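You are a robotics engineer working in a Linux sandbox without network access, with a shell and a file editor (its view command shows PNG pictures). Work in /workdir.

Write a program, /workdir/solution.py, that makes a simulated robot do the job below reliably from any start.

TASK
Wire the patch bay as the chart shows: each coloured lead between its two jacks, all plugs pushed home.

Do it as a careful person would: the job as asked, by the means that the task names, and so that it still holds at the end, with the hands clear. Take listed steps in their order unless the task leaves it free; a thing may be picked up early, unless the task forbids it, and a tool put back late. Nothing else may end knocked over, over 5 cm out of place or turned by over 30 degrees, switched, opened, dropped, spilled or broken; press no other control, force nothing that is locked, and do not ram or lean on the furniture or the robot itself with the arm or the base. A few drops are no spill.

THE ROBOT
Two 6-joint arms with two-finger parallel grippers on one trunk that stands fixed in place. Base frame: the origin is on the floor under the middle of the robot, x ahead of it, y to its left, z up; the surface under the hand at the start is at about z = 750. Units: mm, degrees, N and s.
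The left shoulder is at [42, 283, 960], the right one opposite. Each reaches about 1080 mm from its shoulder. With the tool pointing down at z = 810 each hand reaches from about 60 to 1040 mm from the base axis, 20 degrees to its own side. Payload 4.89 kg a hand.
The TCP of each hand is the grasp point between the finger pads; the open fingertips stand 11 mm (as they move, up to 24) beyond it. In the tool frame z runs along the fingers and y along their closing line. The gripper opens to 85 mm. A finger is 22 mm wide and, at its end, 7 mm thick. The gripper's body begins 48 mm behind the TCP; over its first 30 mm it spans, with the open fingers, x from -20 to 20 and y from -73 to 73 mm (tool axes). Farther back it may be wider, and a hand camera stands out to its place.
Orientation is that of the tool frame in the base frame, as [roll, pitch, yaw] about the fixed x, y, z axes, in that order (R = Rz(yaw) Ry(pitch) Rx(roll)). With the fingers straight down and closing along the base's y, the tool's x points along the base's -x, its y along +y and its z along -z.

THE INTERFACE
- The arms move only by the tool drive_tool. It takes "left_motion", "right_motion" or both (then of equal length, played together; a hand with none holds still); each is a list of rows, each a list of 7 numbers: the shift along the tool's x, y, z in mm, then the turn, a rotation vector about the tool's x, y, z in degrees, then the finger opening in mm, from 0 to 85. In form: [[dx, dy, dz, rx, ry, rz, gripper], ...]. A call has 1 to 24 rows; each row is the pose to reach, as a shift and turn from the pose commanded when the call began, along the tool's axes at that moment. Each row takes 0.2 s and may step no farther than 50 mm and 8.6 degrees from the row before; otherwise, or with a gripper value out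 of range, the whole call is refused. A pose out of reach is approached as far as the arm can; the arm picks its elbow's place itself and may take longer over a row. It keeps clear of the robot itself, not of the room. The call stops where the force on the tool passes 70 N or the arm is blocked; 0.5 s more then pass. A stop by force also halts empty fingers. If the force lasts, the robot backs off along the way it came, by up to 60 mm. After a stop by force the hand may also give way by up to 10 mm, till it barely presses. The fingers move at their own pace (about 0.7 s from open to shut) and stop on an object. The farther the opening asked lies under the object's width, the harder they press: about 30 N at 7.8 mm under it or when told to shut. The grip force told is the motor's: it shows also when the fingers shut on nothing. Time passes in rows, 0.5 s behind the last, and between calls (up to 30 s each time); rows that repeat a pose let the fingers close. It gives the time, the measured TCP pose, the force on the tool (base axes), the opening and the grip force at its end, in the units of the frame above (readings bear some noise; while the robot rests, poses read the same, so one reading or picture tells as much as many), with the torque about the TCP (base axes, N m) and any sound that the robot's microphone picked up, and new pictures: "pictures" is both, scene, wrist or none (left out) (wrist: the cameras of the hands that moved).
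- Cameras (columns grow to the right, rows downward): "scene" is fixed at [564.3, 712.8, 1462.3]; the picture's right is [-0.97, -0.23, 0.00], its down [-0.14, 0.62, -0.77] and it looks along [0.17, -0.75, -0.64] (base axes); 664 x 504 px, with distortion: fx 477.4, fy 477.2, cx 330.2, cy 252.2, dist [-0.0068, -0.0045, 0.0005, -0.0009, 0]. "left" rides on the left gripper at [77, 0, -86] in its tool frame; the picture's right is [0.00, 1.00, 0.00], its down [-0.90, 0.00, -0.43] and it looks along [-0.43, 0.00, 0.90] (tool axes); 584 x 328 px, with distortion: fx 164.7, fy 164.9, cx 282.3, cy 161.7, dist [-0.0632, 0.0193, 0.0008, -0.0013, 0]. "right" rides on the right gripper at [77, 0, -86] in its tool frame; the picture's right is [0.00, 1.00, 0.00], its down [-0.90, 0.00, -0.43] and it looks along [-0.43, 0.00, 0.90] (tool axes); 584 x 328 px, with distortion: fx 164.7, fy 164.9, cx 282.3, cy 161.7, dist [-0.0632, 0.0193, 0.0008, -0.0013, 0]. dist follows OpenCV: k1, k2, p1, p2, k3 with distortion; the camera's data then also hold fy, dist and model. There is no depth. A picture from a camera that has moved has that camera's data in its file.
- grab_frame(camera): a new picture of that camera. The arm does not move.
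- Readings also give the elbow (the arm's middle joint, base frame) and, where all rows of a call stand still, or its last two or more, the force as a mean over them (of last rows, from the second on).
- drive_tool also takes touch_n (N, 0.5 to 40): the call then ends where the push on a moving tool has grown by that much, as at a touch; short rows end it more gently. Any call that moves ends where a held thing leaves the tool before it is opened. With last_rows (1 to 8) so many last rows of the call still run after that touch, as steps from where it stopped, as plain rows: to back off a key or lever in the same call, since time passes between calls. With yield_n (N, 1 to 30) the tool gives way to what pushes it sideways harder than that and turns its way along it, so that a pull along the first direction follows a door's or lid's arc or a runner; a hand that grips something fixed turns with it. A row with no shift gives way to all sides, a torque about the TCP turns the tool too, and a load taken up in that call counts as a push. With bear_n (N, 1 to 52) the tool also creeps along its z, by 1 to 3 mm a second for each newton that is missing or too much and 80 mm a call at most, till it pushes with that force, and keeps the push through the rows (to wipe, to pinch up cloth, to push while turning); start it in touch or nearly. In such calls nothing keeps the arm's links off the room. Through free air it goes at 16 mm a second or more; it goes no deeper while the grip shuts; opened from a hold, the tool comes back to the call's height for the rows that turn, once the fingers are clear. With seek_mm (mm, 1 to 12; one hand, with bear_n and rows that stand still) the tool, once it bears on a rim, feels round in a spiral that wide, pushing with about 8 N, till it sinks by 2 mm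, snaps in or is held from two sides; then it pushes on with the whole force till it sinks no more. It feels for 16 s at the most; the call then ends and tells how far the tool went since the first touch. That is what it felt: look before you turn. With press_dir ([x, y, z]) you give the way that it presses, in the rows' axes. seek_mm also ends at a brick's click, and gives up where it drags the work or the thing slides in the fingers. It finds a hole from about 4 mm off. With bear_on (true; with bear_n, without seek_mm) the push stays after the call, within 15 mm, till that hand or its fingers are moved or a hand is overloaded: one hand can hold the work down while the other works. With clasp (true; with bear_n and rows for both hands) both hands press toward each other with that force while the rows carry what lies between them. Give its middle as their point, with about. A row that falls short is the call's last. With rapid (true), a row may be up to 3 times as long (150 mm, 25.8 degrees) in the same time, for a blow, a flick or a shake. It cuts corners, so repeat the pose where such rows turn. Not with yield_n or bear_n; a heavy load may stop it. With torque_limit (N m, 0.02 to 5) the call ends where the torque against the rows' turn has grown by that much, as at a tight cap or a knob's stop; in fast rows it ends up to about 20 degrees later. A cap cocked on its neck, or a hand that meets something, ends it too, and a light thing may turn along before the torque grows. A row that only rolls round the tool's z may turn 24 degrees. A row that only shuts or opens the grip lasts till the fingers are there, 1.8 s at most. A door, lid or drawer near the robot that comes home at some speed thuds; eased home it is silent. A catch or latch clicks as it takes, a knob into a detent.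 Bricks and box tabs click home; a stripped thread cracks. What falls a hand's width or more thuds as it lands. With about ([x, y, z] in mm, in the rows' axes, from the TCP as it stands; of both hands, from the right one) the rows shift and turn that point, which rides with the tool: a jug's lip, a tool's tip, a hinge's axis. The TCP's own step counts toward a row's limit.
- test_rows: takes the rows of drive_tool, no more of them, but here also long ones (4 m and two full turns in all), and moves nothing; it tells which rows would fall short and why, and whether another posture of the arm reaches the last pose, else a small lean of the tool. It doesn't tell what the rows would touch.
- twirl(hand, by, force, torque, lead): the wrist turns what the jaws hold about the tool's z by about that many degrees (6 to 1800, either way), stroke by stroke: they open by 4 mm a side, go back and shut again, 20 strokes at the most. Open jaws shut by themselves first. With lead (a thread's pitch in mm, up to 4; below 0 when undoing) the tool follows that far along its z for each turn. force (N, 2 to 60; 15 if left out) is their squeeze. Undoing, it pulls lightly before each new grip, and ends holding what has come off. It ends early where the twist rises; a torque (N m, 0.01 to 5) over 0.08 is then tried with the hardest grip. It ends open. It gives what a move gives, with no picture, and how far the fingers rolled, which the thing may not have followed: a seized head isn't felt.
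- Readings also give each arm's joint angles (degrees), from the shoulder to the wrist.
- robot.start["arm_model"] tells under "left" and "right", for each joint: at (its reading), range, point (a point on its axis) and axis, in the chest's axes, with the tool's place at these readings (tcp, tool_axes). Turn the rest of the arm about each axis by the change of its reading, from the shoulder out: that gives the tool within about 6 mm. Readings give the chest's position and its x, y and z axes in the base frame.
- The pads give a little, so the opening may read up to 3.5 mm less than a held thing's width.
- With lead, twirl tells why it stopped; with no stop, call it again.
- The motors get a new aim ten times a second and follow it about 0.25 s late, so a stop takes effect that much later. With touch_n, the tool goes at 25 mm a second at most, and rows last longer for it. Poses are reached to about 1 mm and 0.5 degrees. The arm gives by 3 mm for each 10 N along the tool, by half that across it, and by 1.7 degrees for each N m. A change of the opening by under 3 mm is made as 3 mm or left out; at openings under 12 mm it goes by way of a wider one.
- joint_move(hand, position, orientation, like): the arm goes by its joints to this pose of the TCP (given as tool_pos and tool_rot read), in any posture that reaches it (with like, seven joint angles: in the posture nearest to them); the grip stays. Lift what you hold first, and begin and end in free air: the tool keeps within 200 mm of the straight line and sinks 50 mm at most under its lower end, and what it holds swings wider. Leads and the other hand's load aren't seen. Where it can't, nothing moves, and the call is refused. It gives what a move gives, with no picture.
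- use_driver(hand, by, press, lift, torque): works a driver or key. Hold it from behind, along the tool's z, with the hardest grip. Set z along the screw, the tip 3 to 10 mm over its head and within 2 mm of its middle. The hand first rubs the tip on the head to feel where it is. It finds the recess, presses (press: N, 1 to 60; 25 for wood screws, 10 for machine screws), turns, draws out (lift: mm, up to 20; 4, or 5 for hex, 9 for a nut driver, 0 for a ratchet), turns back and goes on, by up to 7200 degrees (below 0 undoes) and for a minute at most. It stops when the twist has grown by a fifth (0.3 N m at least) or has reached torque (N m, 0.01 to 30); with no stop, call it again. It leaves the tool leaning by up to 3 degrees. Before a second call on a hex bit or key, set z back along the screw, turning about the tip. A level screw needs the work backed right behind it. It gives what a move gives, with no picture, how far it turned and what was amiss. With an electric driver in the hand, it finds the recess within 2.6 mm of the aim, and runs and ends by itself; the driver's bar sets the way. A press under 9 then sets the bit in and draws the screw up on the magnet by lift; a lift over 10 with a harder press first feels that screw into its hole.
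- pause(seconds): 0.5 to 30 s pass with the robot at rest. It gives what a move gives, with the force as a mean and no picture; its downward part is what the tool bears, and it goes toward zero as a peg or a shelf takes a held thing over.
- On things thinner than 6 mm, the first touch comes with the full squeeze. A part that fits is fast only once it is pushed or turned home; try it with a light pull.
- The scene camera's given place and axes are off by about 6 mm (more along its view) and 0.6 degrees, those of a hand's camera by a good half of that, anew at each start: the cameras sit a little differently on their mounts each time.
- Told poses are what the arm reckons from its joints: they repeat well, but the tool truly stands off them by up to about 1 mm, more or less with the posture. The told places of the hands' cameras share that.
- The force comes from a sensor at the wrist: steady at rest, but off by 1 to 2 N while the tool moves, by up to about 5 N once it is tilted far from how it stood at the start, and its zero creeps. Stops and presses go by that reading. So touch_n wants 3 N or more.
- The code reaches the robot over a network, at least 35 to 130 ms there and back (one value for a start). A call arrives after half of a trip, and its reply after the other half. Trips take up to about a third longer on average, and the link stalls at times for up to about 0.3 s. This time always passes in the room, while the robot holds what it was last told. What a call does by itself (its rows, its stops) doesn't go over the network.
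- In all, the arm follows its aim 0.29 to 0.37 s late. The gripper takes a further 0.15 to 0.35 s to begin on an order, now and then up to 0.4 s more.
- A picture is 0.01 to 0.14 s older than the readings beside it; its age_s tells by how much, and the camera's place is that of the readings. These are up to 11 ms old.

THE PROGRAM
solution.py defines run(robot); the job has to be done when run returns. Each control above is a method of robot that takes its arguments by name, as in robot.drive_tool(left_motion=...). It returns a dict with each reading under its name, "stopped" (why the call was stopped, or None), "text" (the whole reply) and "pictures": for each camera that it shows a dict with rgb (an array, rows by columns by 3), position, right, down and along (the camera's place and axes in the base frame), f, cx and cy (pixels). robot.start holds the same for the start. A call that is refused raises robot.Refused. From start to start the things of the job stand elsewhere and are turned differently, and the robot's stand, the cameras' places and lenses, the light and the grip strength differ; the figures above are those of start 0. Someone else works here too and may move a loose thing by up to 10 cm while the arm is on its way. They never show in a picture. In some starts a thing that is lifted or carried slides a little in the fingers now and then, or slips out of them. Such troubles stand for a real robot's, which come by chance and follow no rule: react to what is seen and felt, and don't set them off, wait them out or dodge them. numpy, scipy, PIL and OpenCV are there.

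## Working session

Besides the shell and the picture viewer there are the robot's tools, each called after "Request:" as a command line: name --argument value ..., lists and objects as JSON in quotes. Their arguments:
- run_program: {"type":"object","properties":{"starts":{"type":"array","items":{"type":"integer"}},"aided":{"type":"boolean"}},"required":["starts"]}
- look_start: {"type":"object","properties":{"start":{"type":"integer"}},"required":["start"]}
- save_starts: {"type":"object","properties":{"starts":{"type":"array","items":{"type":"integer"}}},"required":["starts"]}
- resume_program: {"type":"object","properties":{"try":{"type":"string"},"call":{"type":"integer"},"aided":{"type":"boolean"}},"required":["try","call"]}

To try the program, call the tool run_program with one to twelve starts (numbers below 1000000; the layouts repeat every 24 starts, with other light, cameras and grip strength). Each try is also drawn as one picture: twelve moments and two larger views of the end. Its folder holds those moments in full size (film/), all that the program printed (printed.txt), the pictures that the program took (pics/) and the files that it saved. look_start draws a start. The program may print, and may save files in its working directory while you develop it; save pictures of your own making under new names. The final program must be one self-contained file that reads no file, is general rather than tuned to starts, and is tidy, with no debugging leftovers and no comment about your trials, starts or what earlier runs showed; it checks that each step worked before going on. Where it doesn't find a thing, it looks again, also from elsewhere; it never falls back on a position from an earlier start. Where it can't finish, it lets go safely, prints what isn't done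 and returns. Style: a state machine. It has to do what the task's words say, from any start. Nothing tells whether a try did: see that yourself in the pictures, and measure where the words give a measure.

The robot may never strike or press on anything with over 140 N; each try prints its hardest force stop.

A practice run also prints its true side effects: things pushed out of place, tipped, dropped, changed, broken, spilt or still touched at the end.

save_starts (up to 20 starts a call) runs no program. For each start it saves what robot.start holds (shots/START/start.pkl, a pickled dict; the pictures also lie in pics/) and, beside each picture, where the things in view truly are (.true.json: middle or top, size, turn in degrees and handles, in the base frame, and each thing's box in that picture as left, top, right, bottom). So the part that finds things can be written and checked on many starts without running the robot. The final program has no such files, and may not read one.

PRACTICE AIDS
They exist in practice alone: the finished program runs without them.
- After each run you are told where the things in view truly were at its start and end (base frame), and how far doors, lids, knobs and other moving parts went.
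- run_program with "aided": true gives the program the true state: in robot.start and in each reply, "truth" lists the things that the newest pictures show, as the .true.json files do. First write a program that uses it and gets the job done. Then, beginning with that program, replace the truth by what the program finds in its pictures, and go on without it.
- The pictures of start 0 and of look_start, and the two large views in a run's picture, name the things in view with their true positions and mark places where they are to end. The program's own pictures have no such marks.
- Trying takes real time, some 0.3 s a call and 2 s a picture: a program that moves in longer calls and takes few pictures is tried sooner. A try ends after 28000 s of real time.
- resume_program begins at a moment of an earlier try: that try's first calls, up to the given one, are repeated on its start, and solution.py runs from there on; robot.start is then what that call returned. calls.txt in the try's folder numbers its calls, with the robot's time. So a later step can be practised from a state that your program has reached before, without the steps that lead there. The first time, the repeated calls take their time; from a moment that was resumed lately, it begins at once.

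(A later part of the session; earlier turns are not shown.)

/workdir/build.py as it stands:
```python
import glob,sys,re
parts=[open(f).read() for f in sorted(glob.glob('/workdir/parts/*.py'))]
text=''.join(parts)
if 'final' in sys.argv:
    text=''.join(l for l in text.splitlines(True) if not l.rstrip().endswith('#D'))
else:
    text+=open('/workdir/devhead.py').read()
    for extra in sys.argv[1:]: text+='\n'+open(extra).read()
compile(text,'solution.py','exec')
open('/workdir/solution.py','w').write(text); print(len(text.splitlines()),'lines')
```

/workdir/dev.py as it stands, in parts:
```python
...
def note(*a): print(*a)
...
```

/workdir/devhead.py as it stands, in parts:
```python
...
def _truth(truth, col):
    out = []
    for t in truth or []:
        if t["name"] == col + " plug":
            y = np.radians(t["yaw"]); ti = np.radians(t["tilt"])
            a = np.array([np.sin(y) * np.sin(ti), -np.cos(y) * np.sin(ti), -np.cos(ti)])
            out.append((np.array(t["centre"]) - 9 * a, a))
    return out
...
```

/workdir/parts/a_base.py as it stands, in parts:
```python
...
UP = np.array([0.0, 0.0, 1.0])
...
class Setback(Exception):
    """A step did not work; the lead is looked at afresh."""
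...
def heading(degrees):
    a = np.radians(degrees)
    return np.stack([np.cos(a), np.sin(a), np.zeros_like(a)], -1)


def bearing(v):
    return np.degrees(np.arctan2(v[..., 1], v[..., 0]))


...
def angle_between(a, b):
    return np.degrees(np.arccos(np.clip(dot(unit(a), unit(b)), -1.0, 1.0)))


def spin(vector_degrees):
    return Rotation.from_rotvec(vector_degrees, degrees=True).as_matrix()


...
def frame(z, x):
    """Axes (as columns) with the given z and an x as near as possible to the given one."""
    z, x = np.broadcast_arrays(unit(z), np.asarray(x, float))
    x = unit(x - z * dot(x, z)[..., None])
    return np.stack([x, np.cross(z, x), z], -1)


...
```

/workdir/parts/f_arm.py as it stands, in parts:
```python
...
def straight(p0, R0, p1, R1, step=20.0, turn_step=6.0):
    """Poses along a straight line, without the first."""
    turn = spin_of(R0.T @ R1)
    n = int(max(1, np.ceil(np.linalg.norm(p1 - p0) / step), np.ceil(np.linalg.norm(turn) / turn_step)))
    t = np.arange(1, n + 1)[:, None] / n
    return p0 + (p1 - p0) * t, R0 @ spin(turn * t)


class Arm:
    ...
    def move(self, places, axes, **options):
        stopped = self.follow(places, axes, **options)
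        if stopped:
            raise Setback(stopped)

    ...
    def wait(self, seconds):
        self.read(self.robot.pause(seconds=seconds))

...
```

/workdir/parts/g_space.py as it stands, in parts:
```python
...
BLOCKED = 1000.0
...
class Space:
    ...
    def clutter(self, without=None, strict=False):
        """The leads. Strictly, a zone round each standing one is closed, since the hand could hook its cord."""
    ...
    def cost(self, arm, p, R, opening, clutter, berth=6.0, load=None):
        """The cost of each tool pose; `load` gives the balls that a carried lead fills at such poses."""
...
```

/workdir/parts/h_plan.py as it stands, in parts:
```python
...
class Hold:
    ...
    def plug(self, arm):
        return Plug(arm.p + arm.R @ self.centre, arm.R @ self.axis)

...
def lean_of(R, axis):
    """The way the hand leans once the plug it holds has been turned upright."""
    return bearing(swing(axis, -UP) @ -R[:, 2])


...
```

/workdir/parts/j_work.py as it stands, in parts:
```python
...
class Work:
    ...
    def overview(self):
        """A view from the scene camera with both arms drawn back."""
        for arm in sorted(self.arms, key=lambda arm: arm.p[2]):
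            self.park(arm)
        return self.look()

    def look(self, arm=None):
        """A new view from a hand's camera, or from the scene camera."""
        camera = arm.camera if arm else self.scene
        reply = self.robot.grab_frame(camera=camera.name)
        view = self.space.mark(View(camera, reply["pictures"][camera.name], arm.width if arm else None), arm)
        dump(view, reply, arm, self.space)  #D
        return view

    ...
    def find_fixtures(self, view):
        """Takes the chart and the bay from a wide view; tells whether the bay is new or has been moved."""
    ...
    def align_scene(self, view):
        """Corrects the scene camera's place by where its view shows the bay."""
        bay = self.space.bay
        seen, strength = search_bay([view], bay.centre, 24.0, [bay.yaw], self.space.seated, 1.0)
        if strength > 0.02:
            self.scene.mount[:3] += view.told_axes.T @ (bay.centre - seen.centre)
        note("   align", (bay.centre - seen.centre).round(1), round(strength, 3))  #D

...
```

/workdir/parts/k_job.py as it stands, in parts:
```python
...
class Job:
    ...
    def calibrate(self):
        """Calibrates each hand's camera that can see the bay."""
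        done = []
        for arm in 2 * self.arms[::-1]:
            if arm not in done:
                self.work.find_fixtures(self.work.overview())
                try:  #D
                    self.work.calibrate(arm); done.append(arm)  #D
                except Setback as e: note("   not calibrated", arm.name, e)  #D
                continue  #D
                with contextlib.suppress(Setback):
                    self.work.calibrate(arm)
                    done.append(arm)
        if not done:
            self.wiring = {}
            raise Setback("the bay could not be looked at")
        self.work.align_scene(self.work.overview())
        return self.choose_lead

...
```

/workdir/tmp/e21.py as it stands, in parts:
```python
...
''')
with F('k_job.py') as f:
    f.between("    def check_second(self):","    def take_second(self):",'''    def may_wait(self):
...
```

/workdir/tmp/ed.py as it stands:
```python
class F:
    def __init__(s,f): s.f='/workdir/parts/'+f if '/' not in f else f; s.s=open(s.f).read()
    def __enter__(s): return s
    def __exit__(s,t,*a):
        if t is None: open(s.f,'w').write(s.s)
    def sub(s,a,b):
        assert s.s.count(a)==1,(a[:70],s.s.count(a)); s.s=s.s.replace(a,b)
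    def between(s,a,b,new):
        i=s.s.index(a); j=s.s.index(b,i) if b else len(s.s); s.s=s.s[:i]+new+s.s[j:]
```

```bash
cd /workdir && cat > tmp/x_rock.py <<'E'
_hang = hanging_plug
class Job(Job):
    def turn(self, colour):
        return 0 if colour in ("blue", "yellow") and colour not in self.standing else 9, colour != "blue"
    def may_wait(self):
        super().may_wait(); return True
    def inspect(self): return None
    def report(self, tag):
        arm = self.grasp.arm; arm.wait(1.5)
        v = self.work.look(arm); held = self.hold.plug(arm)
        tr = _truth(v.truth, self.colour)
        lean = lean_of(arm.R, held.axis); F = frame(UP, heading(lean))
        if len(tr) == 2:
            c, a = max(tr, key=lambda q: np.linalg.norm(q[0] - held.centre)); d = (c - held.centre) @ F
            note("ROCK", self.colour, tag, "side", round(bearing(d)), "gap", round(np.hypot(*d[:2])), "drop", round(-d[2]), "tilt", round(angle_between(a, -UP)))
        else: note("ROCK", self.colour, tag, "unseen")
    def bring_first(self):
        global hanging_plug
        def hook(view, colour, held):
            arm = self.grasp.arm; p, R = arm.p, arm.R
            self.report(0)
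            for deg in (12, 24, 36, -20, 24):
                T = spin(np.cross(UP, heading(lean_of(R, held.axis))) * deg)
                q, S = held.centre + T @ (p - held.centre), T @ R
                if self.space.cost(arm, q, S, 14.0, self.space.clutter(strict=True), 16.0) >= BLOCKED:
                    note("ROCK", colour, deg, "blocked"); continue
                arm.move(*straight(arm.p, arm.R, q, S, 20.0, 3.0)); arm.wait(1.0)
                arm.move(*straight(arm.p, arm.R, p, R, 20.0, 3.0))
                self.report(deg)
            return _hang(self.work.look(arm), colour, self.hold.plug(arm))
        hanging_plug = hook
        return super().bring_first()
E
cd tmp; cat > e22.py <<'E'
from ed import F
with F('k_job.py') as f:
    f.between("        done = []\n","        if not done:","""        done = []
        for arm in 2 * self.arms[::-1]:
            if arm not in done:
                self.work.find_fixtures(self.work.overview())
                with contextlib.suppress(Setback):
                    self.work.calibrate(arm)
                    done.append(arm)
                    self.work.align_scene(self.work.overview())
                note("   calibrated", [a.name for a in done])  #D
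""")
    f.sub("""            raise Setback("the bay could not be looked at")
        self.work.align_scene(self.work.overview())
""","""            raise Setback("the bay could not be looked at")
""")
E
python3 e22.py; cd ..; python3 build.py tmp/x_abort.py tmp/x_rock.py
```

```text
2789 lines
```

Request:
run_program --starts '[41,35,34,19,5,45,39,55]' --aided true

```text
start 41: the program ran to its end; ended at 607 s after 278 calls; force stops 0; side effects: none; picture: runs/022_start41/film.png
truly, at the start (base frame, mm): red lead middle [631.0, 42.0, 762.0]; red plug middle [621.0, 134.0, 757.0], turned 174.0 degrees; red plug middle [660.0, 131.0, 757.0], turned 174.0 degrees; blue lead middle [733.0, -641.0, 762.0]; blue plug middle [802.0, -579.0, 757.0], turned 120.0 degrees; blue plug middle [823.0, -613.0, 757.0], turned 120.0 degrees; yellow lead middle [807.0, -496.0, 762.0]; yellow plug middle [899.0, -487.0, 757.0], turned 84.0 degrees; yellow plug middle [896.0, -527.0, 757.0], turned 85.0 degrees; green lead middle [882.0, 252.0, 762.0]; green plug middle [790.0, 235.0, 757.0], turned -91.0 degrees; green plug middle [790.0, 275.0, 757.0], turned -91.0 degrees; white lead middle [866.0, 116.0, 758.0]; white plug middle [775.0, 143.0, 757.0], turned -122.0 degrees; white plug middle [794.0, 178.0, 757.0], turned -119.0 degrees; purple lead middle [792.0, -433.0, 762.0]
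truly, at the end (base frame, mm): red lead middle [631.0, 42.0, 762.0]; red plug middle [621.0, 134.0, 757.0], turned 174.0 degrees; red plug middle [660.0, 131.0, 757.0], turned 174.0 degrees; blue lead middle [873.0, 52.0, 858.0]; blue plug middle [908.0, -4.0, 809.0], turned 19.0 degrees; blue plug middle [789.0, 44.0, 773.0], turned -22.0 degrees; yellow lead middle [902.0, -11.0, 908.0]; yellow plug middle [897.0, -42.0, 809.0], turned 8.0 degrees; yellow plug middle [881.0, 10.0, 833.0], turned -3.0 degrees; green lead middle [882.0, 252.0, 762.0]; green plug middle [790.0, 235.0, 757.0], turned -91.0 degrees; green plug middle [790.0, 275.0, 757.0], turned -91.0 degrees; white lead middle [866.0, 116.0, 758.0]; white plug middle [775.0, 143.0, 757.0], turned -122.0 degrees; white plug middle [794.0, 178.0, 757.0], turned -119.0 degrees; purple lead middle [792.0, -433.0, 762.0]

start 35: the program ran to its end; ended at 547 s after 246 calls; force stops 0; side effects: none; picture: runs/022_start35/film.png
truly, at the start (base frame, mm): red lead middle [699.0, 181.0, 762.0]; red plug middle [698.0, 274.0, 757.0], turned 168.0 degrees; red plug middle [737.0, 266.0, 757.0], turned 169.0 degrees; blue lead middle [673.0, -566.0, 762.0]; blue plug middle [755.0, -521.0, 757.0], turned 106.0 degrees; blue plug middle [767.0, -559.0, 757.0], turned 107.0 degrees; yellow lead middle [872.0, -494.0, 762.0]; yellow plug middle [963.0, -473.0, 757.0], turned 91.0 degrees; yellow plug middle [964.0, -513.0, 757.0], turned 91.0 degrees; green lead middle [932.0, 302.0, 762.0]; green plug middle [840.0, 285.0, 757.0], turned -91.0 degrees; green plug middle [840.0, 325.0, 757.0], turned -91.0 degrees; white lead middle [982.0, 212.0, 762.0]; white plug middle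 [889.0, 198.0, 757.0], turned -93.0 degrees; white plug middle [891.0, 238.0, 757.0], turned -93.0 degrees; purple lead middle [799.0, -348.0, 762.0]
truly, at the end (base frame, mm): red lead middle [699.0, 181.0, 762.0]; red plug middle [698.0, 274.0, 757.0], turned 168.0 degrees; red plug middle [737.0, 266.0, 757.0], turned 169.0 degrees; blue lead middle [819.0, 9.0, 861.0]; blue plug middle [874.0, 16.0, 809.0], turned 73.0 degrees; blue plug middle [817.0, -90.0, 810.0], turned 16.0 degrees; yellow lead middle [871.0, -8.0, 910.0]; yellow plug middle [887.0, -22.0, 809.0], turned 75.0 degrees; yellow plug middle [842.0, -15.0, 835.0], turned 68.0 degrees; green lead middle [932.0, 302.0, 762.0]; green plug middle [840.0, 285.0, 757.0], turned -91.0 degrees; green plug middle [840.0, 325.0, 757.0], turned -91.0 degrees; white lead middle [982.0, 212.0, 762.0]; white plug middle [889.0, 198.0, 757.0], turned -93.0 degrees; white plug middle [891.0, 238.0, 757.0], turned -93.0 degrees; purple lead middle [799.0, -348.0, 762.0]

start 34: the program ran to its end; ended at 576 s after 262 calls; force stops 0; side effects: none; picture: runs/022_start34/film.png
truly, at the start (base frame, mm): red lead middle [634.0, 230.0, 762.0]; red plug middle [671.0, 315.0, 757.0], turned 145.0 degrees; red plug middle [704.0, 293.0, 757.0], turned 145.0 degrees; blue lead middle [703.0, -617.0, 762.0]; blue plug middle [784.0, -572.0, 757.0], turned 107.0 degrees; blue plug middle [796.0, -610.0, 757.0], turned 107.0 degrees; yellow lead middle [797.0, -501.0, 762.0]; yellow plug middle [889.0, -489.0, 757.0], turned 86.0 degrees; yellow plug middle [887.0, -529.0, 757.0], turned 86.0 degrees; green lead middle [882.0, 253.0, 762.0]; green plug middle [790.0, 235.0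, 757.0], turned -91.0 degrees; green plug middle [790.0, 275.0, 757.0], turned -91.0 degrees; white lead middle [988.0, 152.0, 762.0]; white plug middle [898.0, 130.0, 757.0], turned -88.0 degrees; white plug middle [896.0, 170.0, 757.0], turned -88.0 degrees; purple lead middle [785.0, -355.0, 762.0]
truly, at the end (base frame, mm): red lead middle [634.0, 230.0, 762.0]; red plug middle [671.0, 315.0, 757.0], turned 145.0 degrees; red plug middle [704.0, 293.0, 757.0], turned 145.0 degrees; blue lead middle [853.0, 29.0, 903.0]; blue plug middle [870.0, -11.0, 809.0], turned 40.0 degrees; blue plug middle [827.0, 29.0, 830.0], turned 19.0 degrees; yellow lead middle [864.0, -37.0, 911.0]; yellow plug middle [875.0, -51.0, 809.0], turned 46.0 degrees; yellow plug middle [836.0, -24.0, 837.0], turned 45.0 degrees; green lead middle [882.0, 253.0, 762.0]; green plug middle [790.0, 235.0, 757.0], turned -91.0 degrees; green plug middle [790.0, 275.0, 757.0], turned -91.0 degrees; white lead middle [988.0, 152.0, 762.0]; white plug middle [898.0, 130.0, 757.0], turned -88.0 degrees; white plug middle [896.0, 170.0, 757.0], turned -88.0 degrees; purple lead middle [785.0, -355.0, 762.0]

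start 19: the program ran to its end; ended at 595 s after 274 calls; force stops 0; side effects: none; picture: runs/022_start19/film.png
truly, at the start (base frame, mm): red lead middle [654.0, 38.0, 762.0]; red plug middle [641.0, 130.0, 757.0], turned 176.0 degrees; red plug middle [681.0, 128.0, 757.0], turned 176.0 degrees; blue lead middle [882.0, -628.0, 762.0]; blue plug middle [960.0, -577.0, 757.0], turned 111.0 degrees; blue plug middle [975.0, -614.0, 757.0], turned 111.0 degrees; yellow lead middle [850.0, -519.0, 762.0]; yellow plug middle [937.0, -485.0, 757.0], turned 100.0 degrees; yellow plug middle [945.0, -524.0, 757.0], turned 100.0 degrees; green lead middle [882.0, 252.0, 762.0]; green plug middle [790.0, 235.0, 757.0], turned -91.0 degrees; green plug middle [790.0, 275.0, 757.0], turned -91.0 degrees; white lead middle [943.0, 215.0, 762.0]; white plug middle [875.0, 151.0, 757.0], turned -58.0 degrees; white plug middle [853.0, 184.0, 757.0], turned -58.0 degrees; purple lead middle [613.0, -395.0, 762.0]
truly, at the end (base frame, mm): red lead middle [655.0, 38.0, 761.0]; red plug middle [641.0, 130.0, 757.0], turned 176.0 degrees; red plug middle [682.0, 128.0, 757.0], turned 175.0 degrees; blue lead middle [783.0, 43.0, 857.0]; blue plug middle [840.0, 11.0, 809.0], turned 55.0 degrees; blue plug middle [714.0, -6.0, 773.0], turned 3.0 degrees; yellow lead middle [793.0, -17.0, 851.0]; yellow plug middle [849.0, -29.0, 809.0], turned 69.0 degrees; yellow plug middle [772.0, -114.0, 809.0], turned 1.0 degrees; green lead middle [882.0, 252.0, 762.0]; green plug middle [790.0, 235.0, 757.0], turned -91.0 degrees; green plug middle [790.0, 275.0, 757.0], turned -91.0 degrees; white lead middle [943.0, 215.0, 762.0]; white plug middle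 [875.0, 151.0, 757.0], turned -58.0 degrees; white plug middle [853.0, 184.0, 757.0], turned -58.0 degrees; purple lead middle [613.0, -395.0, 762.0]

start 5: the program ran to its end; ended at 579 s after 276 calls; force stops 0; side effects: none; picture: runs/022_start5/film.png
truly, at the start (base frame, mm): red lead middle [782.0, 111.0, 762.0]; red plug middle [726.0, 184.0, 757.0], turned -154.0 degrees; red plug middle [761.0, 202.0, 757.0], turned -154.0 degrees; blue lead middle [846.0, -563.0, 762.0]; blue plug middle [926.0, -514.0, 757.0], turned 109.0 degrees; blue plug middle [940.0, -552.0, 757.0], turned 109.0 degrees; yellow lead middle [694.0, -426.0, 762.0]; yellow plug middle [786.0, -433.0, 757.0], turned 74.0 degrees; yellow plug middle [776.0, -471.0, 757.0], turned 74.0 degrees; green lead middle [932.0, 302.0, 762.0]; green plug middle [840.0, 285.0, 757.0], turned -91.0 degrees; green plug middle [840.0, 325.0, 757.0], turned -91.0 degrees; white lead middle [940.0, 183.0, 762.0]; white plug middle [864.0, 130.0, 757.0], turned -66.0 degrees; white plug middle [847.0, 166.0, 757.0], turned -66.0 degrees; purple lead middle [874.0, -388.0, 762.0]
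truly, at the end (base frame, mm): red lead middle [782.0, 111.0, 762.0]; red plug middle [726.0, 184.0, 757.0], turned -154.0 degrees; red plug middle [761.0, 202.0, 757.0], turned -154.0 degrees; blue lead middle [866.0, 47.0, 899.0]; blue plug middle [887.0, 3.0, 809.0], turned 42.0 degrees; blue plug middle [845.0, 42.0, 826.0], turned 21.0 degrees; yellow lead middle [841.0, -2.0, 856.0]; yellow plug middle [897.0, -36.0, 809.0], turned 48.0 degrees; yellow plug middle [766.0, -49.0, 773.0], turned -3.0 degrees; green lead middle [932.0, 302.0, 762.0]; green plug middle [840.0, 285.0, 757.0], turned -91.0 degrees; green plug middle [840.0, 325.0, 757.0], turned -91.0 degrees; white lead middle [940.0, 183.0, 762.0]; white plug middle [864.0, 130.0, 757.0], turned -66.0 degrees; white plug middle [847.0, 166.0, 757.0], turned -66.0 degrees; purple lead middle [874.0, -388.0, 762.0]

start 45: the program ran to its end; ended at 697 s after 311 calls; force stops 0; side effects: none; picture: runs/022_start45/film.png
truly, at the start (base frame, mm): red lead middle [674.0, 272.0, 762.0]; red plug middle [630.0, 354.0, 757.0], turned -163.0 degrees; red plug middle [668.0, 366.0, 757.0], turned -163.0 degrees; blue lead middle [852.0, -458.0, 762.0]; blue plug middle [942.0, -433.0, 757.0], turned 94.0 degrees; blue plug middle [945.0, -473.0, 757.0], turned 94.0 degrees; yellow lead middle [726.0, -403.0, 762.0]; yellow plug middle [817.0, -386.0, 757.0], turned 90.0 degrees; yellow plug middle [817.0, -426.0, 757.0], turned 90.0 degrees; green lead middle [882.0, 352.0, 762.0]; green plug middle [790.0, 335.0, 757.0], turned -91.0 degrees; green plug middle [790.0, 375.0, 757.0], turned -91.0 degrees; white lead middle [896.0, 212.0, 762.0]; white plug middle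 [809.0, 178.0, 757.0], turned -80.0 degrees; white plug middle [802.0, 217.0, 757.0], turned -80.0 degrees; purple lead middle [687.0, -356.0, 762.0]
truly, at the end (base frame, mm): red lead middle [674.0, 272.0, 762.0]; red plug middle [630.0, 354.0, 757.0], turned -163.0 degrees; red plug middle [668.0, 366.0, 757.0], turned -162.0 degrees; blue lead middle [837.0, 98.0, 904.0]; blue plug middle [847.0, 61.0, 809.0], turned 40.0 degrees; blue plug middle [808.0, 100.0, 830.0], turned 17.0 degrees; yellow lead middle [840.0, 40.0, 909.0]; yellow plug middle [851.0, 21.0, 809.0], turned 51.0 degrees; yellow plug middle [808.0, 42.0, 834.0], turned 49.0 degrees; green lead middle [882.0, 352.0, 762.0]; green plug middle [790.0, 335.0, 757.0], turned -91.0 degrees; green plug middle [790.0, 375.0, 757.0], turned -91.0 degrees; white lead middle [896.0, 212.0, 762.0]; white plug middle [809.0, 178.0, 757.0], turned -80.0 degrees; white plug middle [802.0, 217.0, 757.0], turned -80.0 degrees; purple lead middle [686.0, -351.0, 762.0]

start 39: the program ran to its end; ended at 573 s after 272 calls; force stops 0; side effects: none; picture: runs/022_start39/film.png
truly, at the start (base frame, mm): red lead middle [691.0, 167.0, 754.0]; red plug middle [683.0, 260.0, 757.0], turned 172.0 degrees; red plug middle [723.0, 256.0, 757.0], turned 174.0 degrees; blue lead middle [696.0, -539.0, 761.0]; blue plug middle [786.0, -517.0, 757.0], turned 97.0 degrees; blue plug middle [789.0, -557.0, 757.0], turned 93.0 degrees; yellow lead middle [796.0, -515.0, 757.0]; yellow plug middle [876.0, -465.0, 757.0], turned 109.0 degrees; yellow plug middle [890.0, -502.0, 757.0], turned 110.0 degrees; green lead middle [882.0, 302.0, 762.0]; green plug middle [790.0, 285.0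, 757.0], turned -91.0 degrees; green plug middle [790.0, 325.0, 757.0], turned -91.0 degrees; white lead middle [827.0, 105.0, 758.0]; white plug middle [739.0, 139.0, 757.0], turned -130.0 degrees; white plug middle [761.0, 173.0, 757.0], turned -123.0 degrees; purple lead middle [622.0, -376.0, 762.0]
truly, at the end (base frame, mm): red lead middle [691.0, 167.0, 754.0]; red plug middle [683.0, 260.0, 757.0], turned 171.0 degrees; red plug middle [723.0, 256.0, 757.0], turned 173.0 degrees; blue lead middle [865.0, 37.0, 899.0]; blue plug middle [866.0, -11.0, 809.0], turned 15.0 degrees; blue plug middle [844.0, 42.0, 827.0], turned -3.0 degrees; yellow lead middle [846.0, -27.0, 912.0]; yellow plug middle [862.0, -51.0, 809.0], turned 47.0 degrees; yellow plug middle [821.0, -14.0, 837.0], turned 37.0 degrees; green lead middle [882.0, 302.0, 762.0]; green plug middle [790.0, 285.0, 757.0], turned -91.0 degrees; green plug middle [790.0, 325.0, 757.0], turned -91.0 degrees; white lead middle [827.0, 105.0, 758.0]; white plug middle [739.0, 139.0, 757.0], turned -130.0 degrees; white plug middle [761.0, 173.0, 757.0], turned -123.0 degrees; purple lead middle [622.0, -376.0, 762.0]

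start 55: the program ran to its end; ended at 596 s after 277 calls; force stops 0; side effects: none; picture: runs/022_start55/film.png
truly, at the start (base frame, mm): red lead middle [750.0, 134.0, 762.0]; red plug middle [713.0, 219.0, 757.0], turned -168.0 degrees; red plug middle [752.0, 228.0, 757.0], turned -167.0 degrees; blue lead middle [910.0, -480.0, 755.0]; blue plug middle [986.0, -425.0, 757.0], turned 112.0 degrees; blue plug middle [1004.0, -462.0, 757.0], turned 113.0 degrees; yellow lead middle [828.0, -504.0, 760.0]; yellow plug middle [915.0, -537.0, 757.0], turned 62.0 degrees; yellow plug middle [885.0, -583.0, 759.0], turned 37.0 degrees; green lead middle [938.0, 305.0, 763.0]; green plug middle [843.0, 286.0, 757.0], turned -91.0 degrees; green plug middle [855.0, 357.0, 757.0], turned -106.0 degrees; white lead middle [911.0, 194.0, 762.0]; white plug middle [819.0, 182.0, 757.0], turned -94.0 degrees; white plug middle [821.0, 222.0, 757.0], turned -93.0 degrees; purple lead middle [679.0, -302.0, 762.0]
truly, at the end (base frame, mm): red lead middle [750.0, 134.0, 762.0]; red plug middle [713.0, 219.0, 757.0], turned -168.0 degrees; red plug middle [752.0, 228.0, 757.0], turned -167.0 degrees; blue lead middle [875.0, 32.0, 913.0]; blue plug middle [891.0, 30.0, 809.0], turned 86.0 degrees; blue plug middle [841.0, 35.0, 838.0], turned 82.0 degrees; yellow lead middle [885.0, -2.0, 911.0]; yellow plug middle [900.0, -9.0, 809.0], turned 78.0 degrees; yellow plug middle [858.0, -10.0, 836.0], turned 77.0 degrees; green lead middle [938.0, 305.0, 763.0]; green plug middle [843.0, 286.0, 757.0], turned -91.0 degrees; green plug middle [855.0, 357.0, 757.0], turned -106.0 degrees; white lead middle [911.0, 194.0, 762.0]; white plug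 middle [819.0, 182.0, 757.0], turned -94.0 degrees; white plug middle [821.0, 222.0, 757.0], turned -93.0 degrees; purple lead middle [679.0, -302.0, 762.0]
```

```bash
cd /workdir; ls; ls runs | tail -20; wc -l parts/*; grep ROCK runs/022_start*/log.txt | cut -c1-150
```

```text
__pycache__
bak
build.py
dev.py
devhead.py
exp.py
kin.py
lib0.py
parts
pics
py
runs
shots
solution.py
start0
tmp
021_start35
021_start39
021_start41
021_start45
021_start48
021_start49
021_start50
021_start51
021_start52
021_start53
021_start54
021_start55
022_start19
022_start34
022_start35
022_start39
022_start41
022_start45
022_start5
022_start55
   206 parts/a_base.py
    82 parts/b_hand.py
   161 parts/c_view.py
   230 parts/d_room.py
   333 parts/e_leads.py
   165 parts/f_arm.py
   330 parts/g_space.py
   369 parts/h_plan.py
   107 parts/i_seat.py
   220 parts/j_work.py
   463 parts/k_job.py
  2666 total
runs/022_start19/log.txt:[ 217.3 c82 p28] ROCK blue 0 side -122 gap 62 drop 110 tilt 13
runs/022_start19/log.txt:[ 224.4 c87 p29] ROCK blue 12 side -121 gap 60 drop 114 tilt 13
runs/022_start19/log.txt:[ 232.9 c92 p30] ROCK blue 24 side -117 gap 59 drop 117 tilt 13
runs/022_start19/log.txt:[ 242.8 c97 p31] ROCK blue 36 side -116 gap 58 drop 119 tilt 13
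runs/022_start19/log.txt:[ 250.7 c102 p32] ROCK blue -20 side -117 gap 58 drop 119 tilt 13
runs/022_start19/log.txt:[ 259.0 c107 p33] ROCK blue 24 side -116 gap 58 drop 120 tilt 13
runs/022_start19/log.txt:[ 460.3 c198 p53] ROCK yellow 0 side -129 gap 66 drop 117 tilt 15
runs/022_start19/log.txt:[ 467.2 c203 p54] ROCK yellow 12 side -127 gap 63 drop 122 tilt 15
runs/022_start19/log.txt:[ 475.9 c208 p55] ROCK yellow 24 side -125 gap 60 drop 126 tilt 15
runs/022_start19/log.txt:[ 486.2 c213 p56] ROCK yellow 36 side -123 gap 58 drop 128 tilt 14
runs/022_start19/log.txt:[ 494.1 c218 p57] ROCK yellow -20 side -125 gap 59 drop 128 tilt 14
runs/022_start19/log.txt:[ 502.6 c223 p58] ROCK yellow 24 side -123 gap 59 drop 128 tilt 15
runs/022_start34/log.txt:[ 197.8 c74 p28] ROCK blue 0 side -105 gap 57 drop 82 tilt 12
runs/022_start34/log.txt:[ 205.0 c79 p29] ROCK blue 12 side -104 gap 56 drop 88 tilt 12
runs/022_start34/log.txt:[ 214.1 c84 p30] ROCK blue 24 side -103 gap 56 drop 92 tilt 12
runs/022_start34/log.txt:[ 214.1 c84 p30] ROCK blue 36 blocked
runs/022_start34/log.txt:[ 222.4 c89 p31] ROCK blue -20 side -105 gap 55 drop 93 tilt 12
runs/022_start34/log.txt:[ 231.2 c94 p32] ROCK blue 24 side -102 gap 55 drop 95 tilt 12
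runs/022_start34/log.txt:[ 436.1 c184 p52] ROCK yellow 0 side -83 gap 48 drop 59 tilt 11
runs/022_start34/log.txt:[ 443.4 c189 p53] ROCK yellow 12 side -83 gap 48 drop 59 tilt 11
runs/022_start34/log.txt:[ 452.5 c194 p54] ROCK yellow 24 side -81 gap 47 drop 59 tilt 11
runs/022_start34/log.txt:[ 462.8 c199 p55] ROCK yellow 36 side -80 gap 48 drop 62 tilt 11
runs/022_start34/log.txt:[ 471.1 c204 p56] ROCK yellow -20 side -81 gap 48 drop 62 tilt 11
runs/022_start34/log.txt:[ 480.2 c209 p57] ROCK yellow 24 side -80 gap 49 drop 62 tilt 11
runs/022_start35/log.txt:[ 194.9 c77 p28] ROCK blue 0 side -113 gap 62 drop 96 tilt 13
runs/022_start35/log.txt:[ 202.0 c82 p29] ROCK blue 12 side -111 gap 59 drop 104 tilt 13
runs/022_start35/log.txt:[ 210.8 c87 p30] ROCK blue 24 side -110 gap 57 drop 109 tilt 13
runs/022_start35/log.txt:[ 210.8 c87 p30] ROCK blue 36 blocked
runs/022_start35/log.txt:[ 218.8 c92 p31] ROCK blue -20 side -109 gap 58 drop 109 tilt 13
runs/022_start35/log.txt:[ 227.6 c97 p32] ROCK blue 24 side -109 gap 57 drop 110 tilt 13
runs/022_start35/log.txt:[ 443.8 c189 p52] ROCK yellow 0 side -84 gap 49 drop 61 tilt 11
runs/022_start35/log.txt:[ 443.8 c189 p52] ROCK yellow 12 blocked
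runs/022_start35/log.txt:[ 443.8 c189 p52] ROCK yellow 24 blocked
runs/022_start35/log.txt:[ 443.8 c189 p52] ROCK yellow 36 blocked
runs/022_start35/log.txt:[ 451.8 c194 p53] ROCK yellow -20 side -85 gap 49 drop 61 tilt 11
runs/022_start35/log.txt:[ 451.8 c194 p53] ROCK yellow 24 blocked
runs/022_start39/log.txt:[ 200.6 c77 p28] ROCK blue 0 side -103 gap 57 drop 80 tilt 13
runs/022_start39/log.txt:[ 207.5 c82 p29] ROCK blue 12 side -103 gap 56 drop 87 tilt 13
runs/022_start39/log.txt:[ 216.2 c87 p30] ROCK blue 24 side -99 gap 55 drop 91 tilt 13
runs/022_start39/log.txt:[ 226.4 c92 p31] ROCK blue 36 side -97 gap 55 drop 95 tilt 13
runs/022_start39/log.txt:[ 234.5 c97 p32] ROCK blue -20 side -99 gap 55 drop 95 tilt 13
runs/022_start39/log.txt:[ 243.3 c102 p33] ROCK blue 24 side -97 gap 53 drop 96 tilt 13
runs/022_start39/log.txt:[ 440.4 c194 p53] ROCK yellow 0 side -105 gap 52 drop 65 tilt 10
runs/022_start39/log.txt:[ 447.6 c199 p54] ROCK yellow 12 side -103 gap 53 drop 69 tilt 10
runs/022_start39/log.txt:[ 456.3 c204 p55] ROCK yellow 24 side -101 gap 52 drop 73 tilt 10
runs/022_start39/log.txt:[ 466.4 c209 p56] ROCK yellow 36 side -97 gap 52 drop 76 tilt 10
runs/022_start39/log.txt:[ 474.4 c214 p57] ROCK yellow -20 side -97 gap 52 drop 78 tilt 11
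runs/022_start39/log.txt:[ 483.3 c219 p58] ROCK yellow 24 side -96 gap 52 drop 79 tilt 10
runs/022_start41/log.txt:[ 206.0 c78 p28] ROCK blue 0 side -122 gap 62 drop 102 tilt 14
runs/022_start41/log.txt:[ 213.3 c83 p29] ROCK blue 12 side -121 gap 60 drop 108 tilt 13
runs/022_start41/log.txt:[ 222.3 c88 p30] ROCK blue 24 side -120 gap 59 drop 111 tilt 14
runs/022_start41/log.txt:[ 233.0 c93 p31] ROCK blue 36 side -118 gap 58 drop 113 tilt 14
runs/022_start41/log.txt:[ 241.3 c98 p32] ROCK blue -20 side -118 gap 58 drop 113 tilt 13
runs/022_start41/log.txt:[ 249.9 c103 p33] ROCK blue 24 side -118 gap 58 drop 113 tilt 14
runs/022_start41/log.txt:[ 467.8 c201 p53] ROCK yellow 0 side -98 gap 52 drop 66 tilt 12
runs/022_start41/log.txt:[ 475.0 c206 p54] ROCK yellow 12 side -96 gap 53 drop 68 tilt 12
runs/022_start41/log.txt:[ 484.1 c211 p55] ROCK yellow 24 side -88 gap 52 drop 70 tilt 11
runs/022_start41/log.txt:[ 494.7 c216 p56] ROCK yellow 36 side -87 gap 53 drop 74 tilt 11
runs/022_start41/log.txt:[ 503.0 c221 p57] ROCK yellow -20 side -88 gap 52 drop 75 tilt 11
runs/022_start41/log.txt:[ 511.9 c226 p58] ROCK yellow 24 side -88 gap 54 drop 77 tilt 11
runs/022_start45/log.txt:[ 204.1 c77 p28] ROCK blue 0 side -96 gap 54 drop 71 tilt 12
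runs/022_start45/log.txt:[ 210.9 c82 p29] ROCK blue 12 side -95 gap 55 drop 75 tilt 12
runs/022_start45/log.txt:[ 220.0 c87 p30] ROCK blue 24 side -93 gap 55 drop 79 tilt 12
runs/022_start45/log.txt:[ 230.5 c92 p31] ROCK blue 36 side -92 gap 55 drop 81 tilt 12
runs/022_start45/log.txt:[ 238.6 c97 p32] ROCK blue -20 side -91 gap 55 drop 82 tilt 12
runs/022_start45/log.txt:[ 247.4 c102 p33] ROCK blue 24 side -91 gap 54 drop 83 tilt 12
runs/022_start45/log.txt:[ 555.9 c232 p63] ROCK yellow 0 side -89 gap 47 drop 57 tilt 11
runs/022_start45/log.txt:[ 562.8 c237 p64] ROCK yellow 12 side -89 gap 47 drop 58 tilt 11
runs/022_start45/log.txt:[ 571.5 c242 p65] ROCK yellow 24 side -88 gap 48 drop 57 tilt 11
runs/022_start45/log.txt:[ 581.7 c247 p66] ROCK yellow 36 side -88 gap 48 drop 58 tilt 11
runs/022_start45/log.txt:[ 589.8 c252 p67] ROCK yellow -20 side -87 gap 48 drop 59 tilt 11
runs/022_start45/log.txt:[ 598.5 c257 p68] ROCK yellow 24 side -88 gap 47 drop 59 tilt 11
runs/022_start5/log.txt:[ 205.1 c80 p28] ROCK blue 0 side -107 gap 57 drop 84 tilt 12
runs/022_start5/log.txt:[ 211.7 c85 p29] ROCK blue 12 side -104 gap 56 drop 91 tilt 12
runs/022_start5/log.txt:[ 219.9 c90 p30] ROCK blue 24 side -104 gap 56 drop 95 tilt 12
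runs/022_start5/log.txt:[ 230.0 c95 p31] ROCK blue 36 side -103 gap 54 drop 97 tilt 12
runs/022_start5/log.txt:[ 237.8 c100 p32] ROCK blue -20 side -102 gap 55 drop 97 tilt 12
runs/022_start5/log.txt:[ 246.0 c105 p33] ROCK blue 24 side -102 gap 55 drop 97 tilt 12
runs/022_start5/log.txt:[ 454.0 c202 p53] ROCK yellow 0 side -126 gap 64 drop 112 tilt 14
runs/022_start5/log.txt:[ 460.9 c207 p54] ROCK yellow 12 side -123 gap 62 drop 118 tilt 14
runs/022_start5/log.txt:[ 469.1 c212 p55] ROCK yellow 24 side -121 gap 60 drop 121 tilt 14
runs/022_start5/log.txt:[ 469.1 c212 p55] ROCK yellow 36 blocked
runs/022_start5/log.txt:[ 476.9 c217 p56] ROCK yellow -20 side -122 gap 59 drop 121 tilt 14
runs/022_start5/log.txt:[ 485.3 c222 p57] ROCK yellow 24 side -122 gap 59 drop 123 tilt 14
runs/022_start55/log.txt:[ 198.3 c79 p28] ROCK blue 0 side -105 gap 53 drop 59 tilt 10
runs/022_start55/log.txt:[ 205.7 c84 p29] ROCK blue 12 side -105 gap 53 drop 60 tilt 10
runs/022_start55/log.txt:[ 214.7 c89 p30] ROCK blue 24 side -103 gap 53 drop 61 tilt 10
runs/022_start55/log.txt:[ 225.2 c94 p31] ROCK blue 36 side -98 gap 53 drop 63 tilt 10
runs/022_start55/log.txt:[ 233.3 c99 p32] ROCK blue -20 side -101 gap 53 drop 64 tilt 11
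runs/022_start55/log.txt:[ 242.1 c104 p33] ROCK blue 24 side -100 gap 54 drop 65 tilt 11
runs/022_start55/log.txt:[ 456.2 c196 p53] ROCK yellow 0 side -77 gap 44 drop 50 tilt 11
runs/022_start55/log.txt:[ 463.3 c201 p54] ROCK yellow 12 side -77 gap 43 drop 51 tilt 11
runs/022_start55/log.txt:[ 471.9 c206 p55] ROCK yellow 24 side -77 gap 43 drop 50 tilt 11
runs/022_start55/log.txt:[ 482.2 c211 p56] ROCK yellow 36 side -62 gap 60 drop 49 tilt 9
runs/022_start55/log.txt:[ 490.4 c216 p57] ROCK yellow -20 side -76 gap 44 drop 53 tilt 11
runs/022_start55/log.txt:[ 499.1 c221 p58] ROCK yellow 24 side -75 gap 44 drop 52 tilt 11
```

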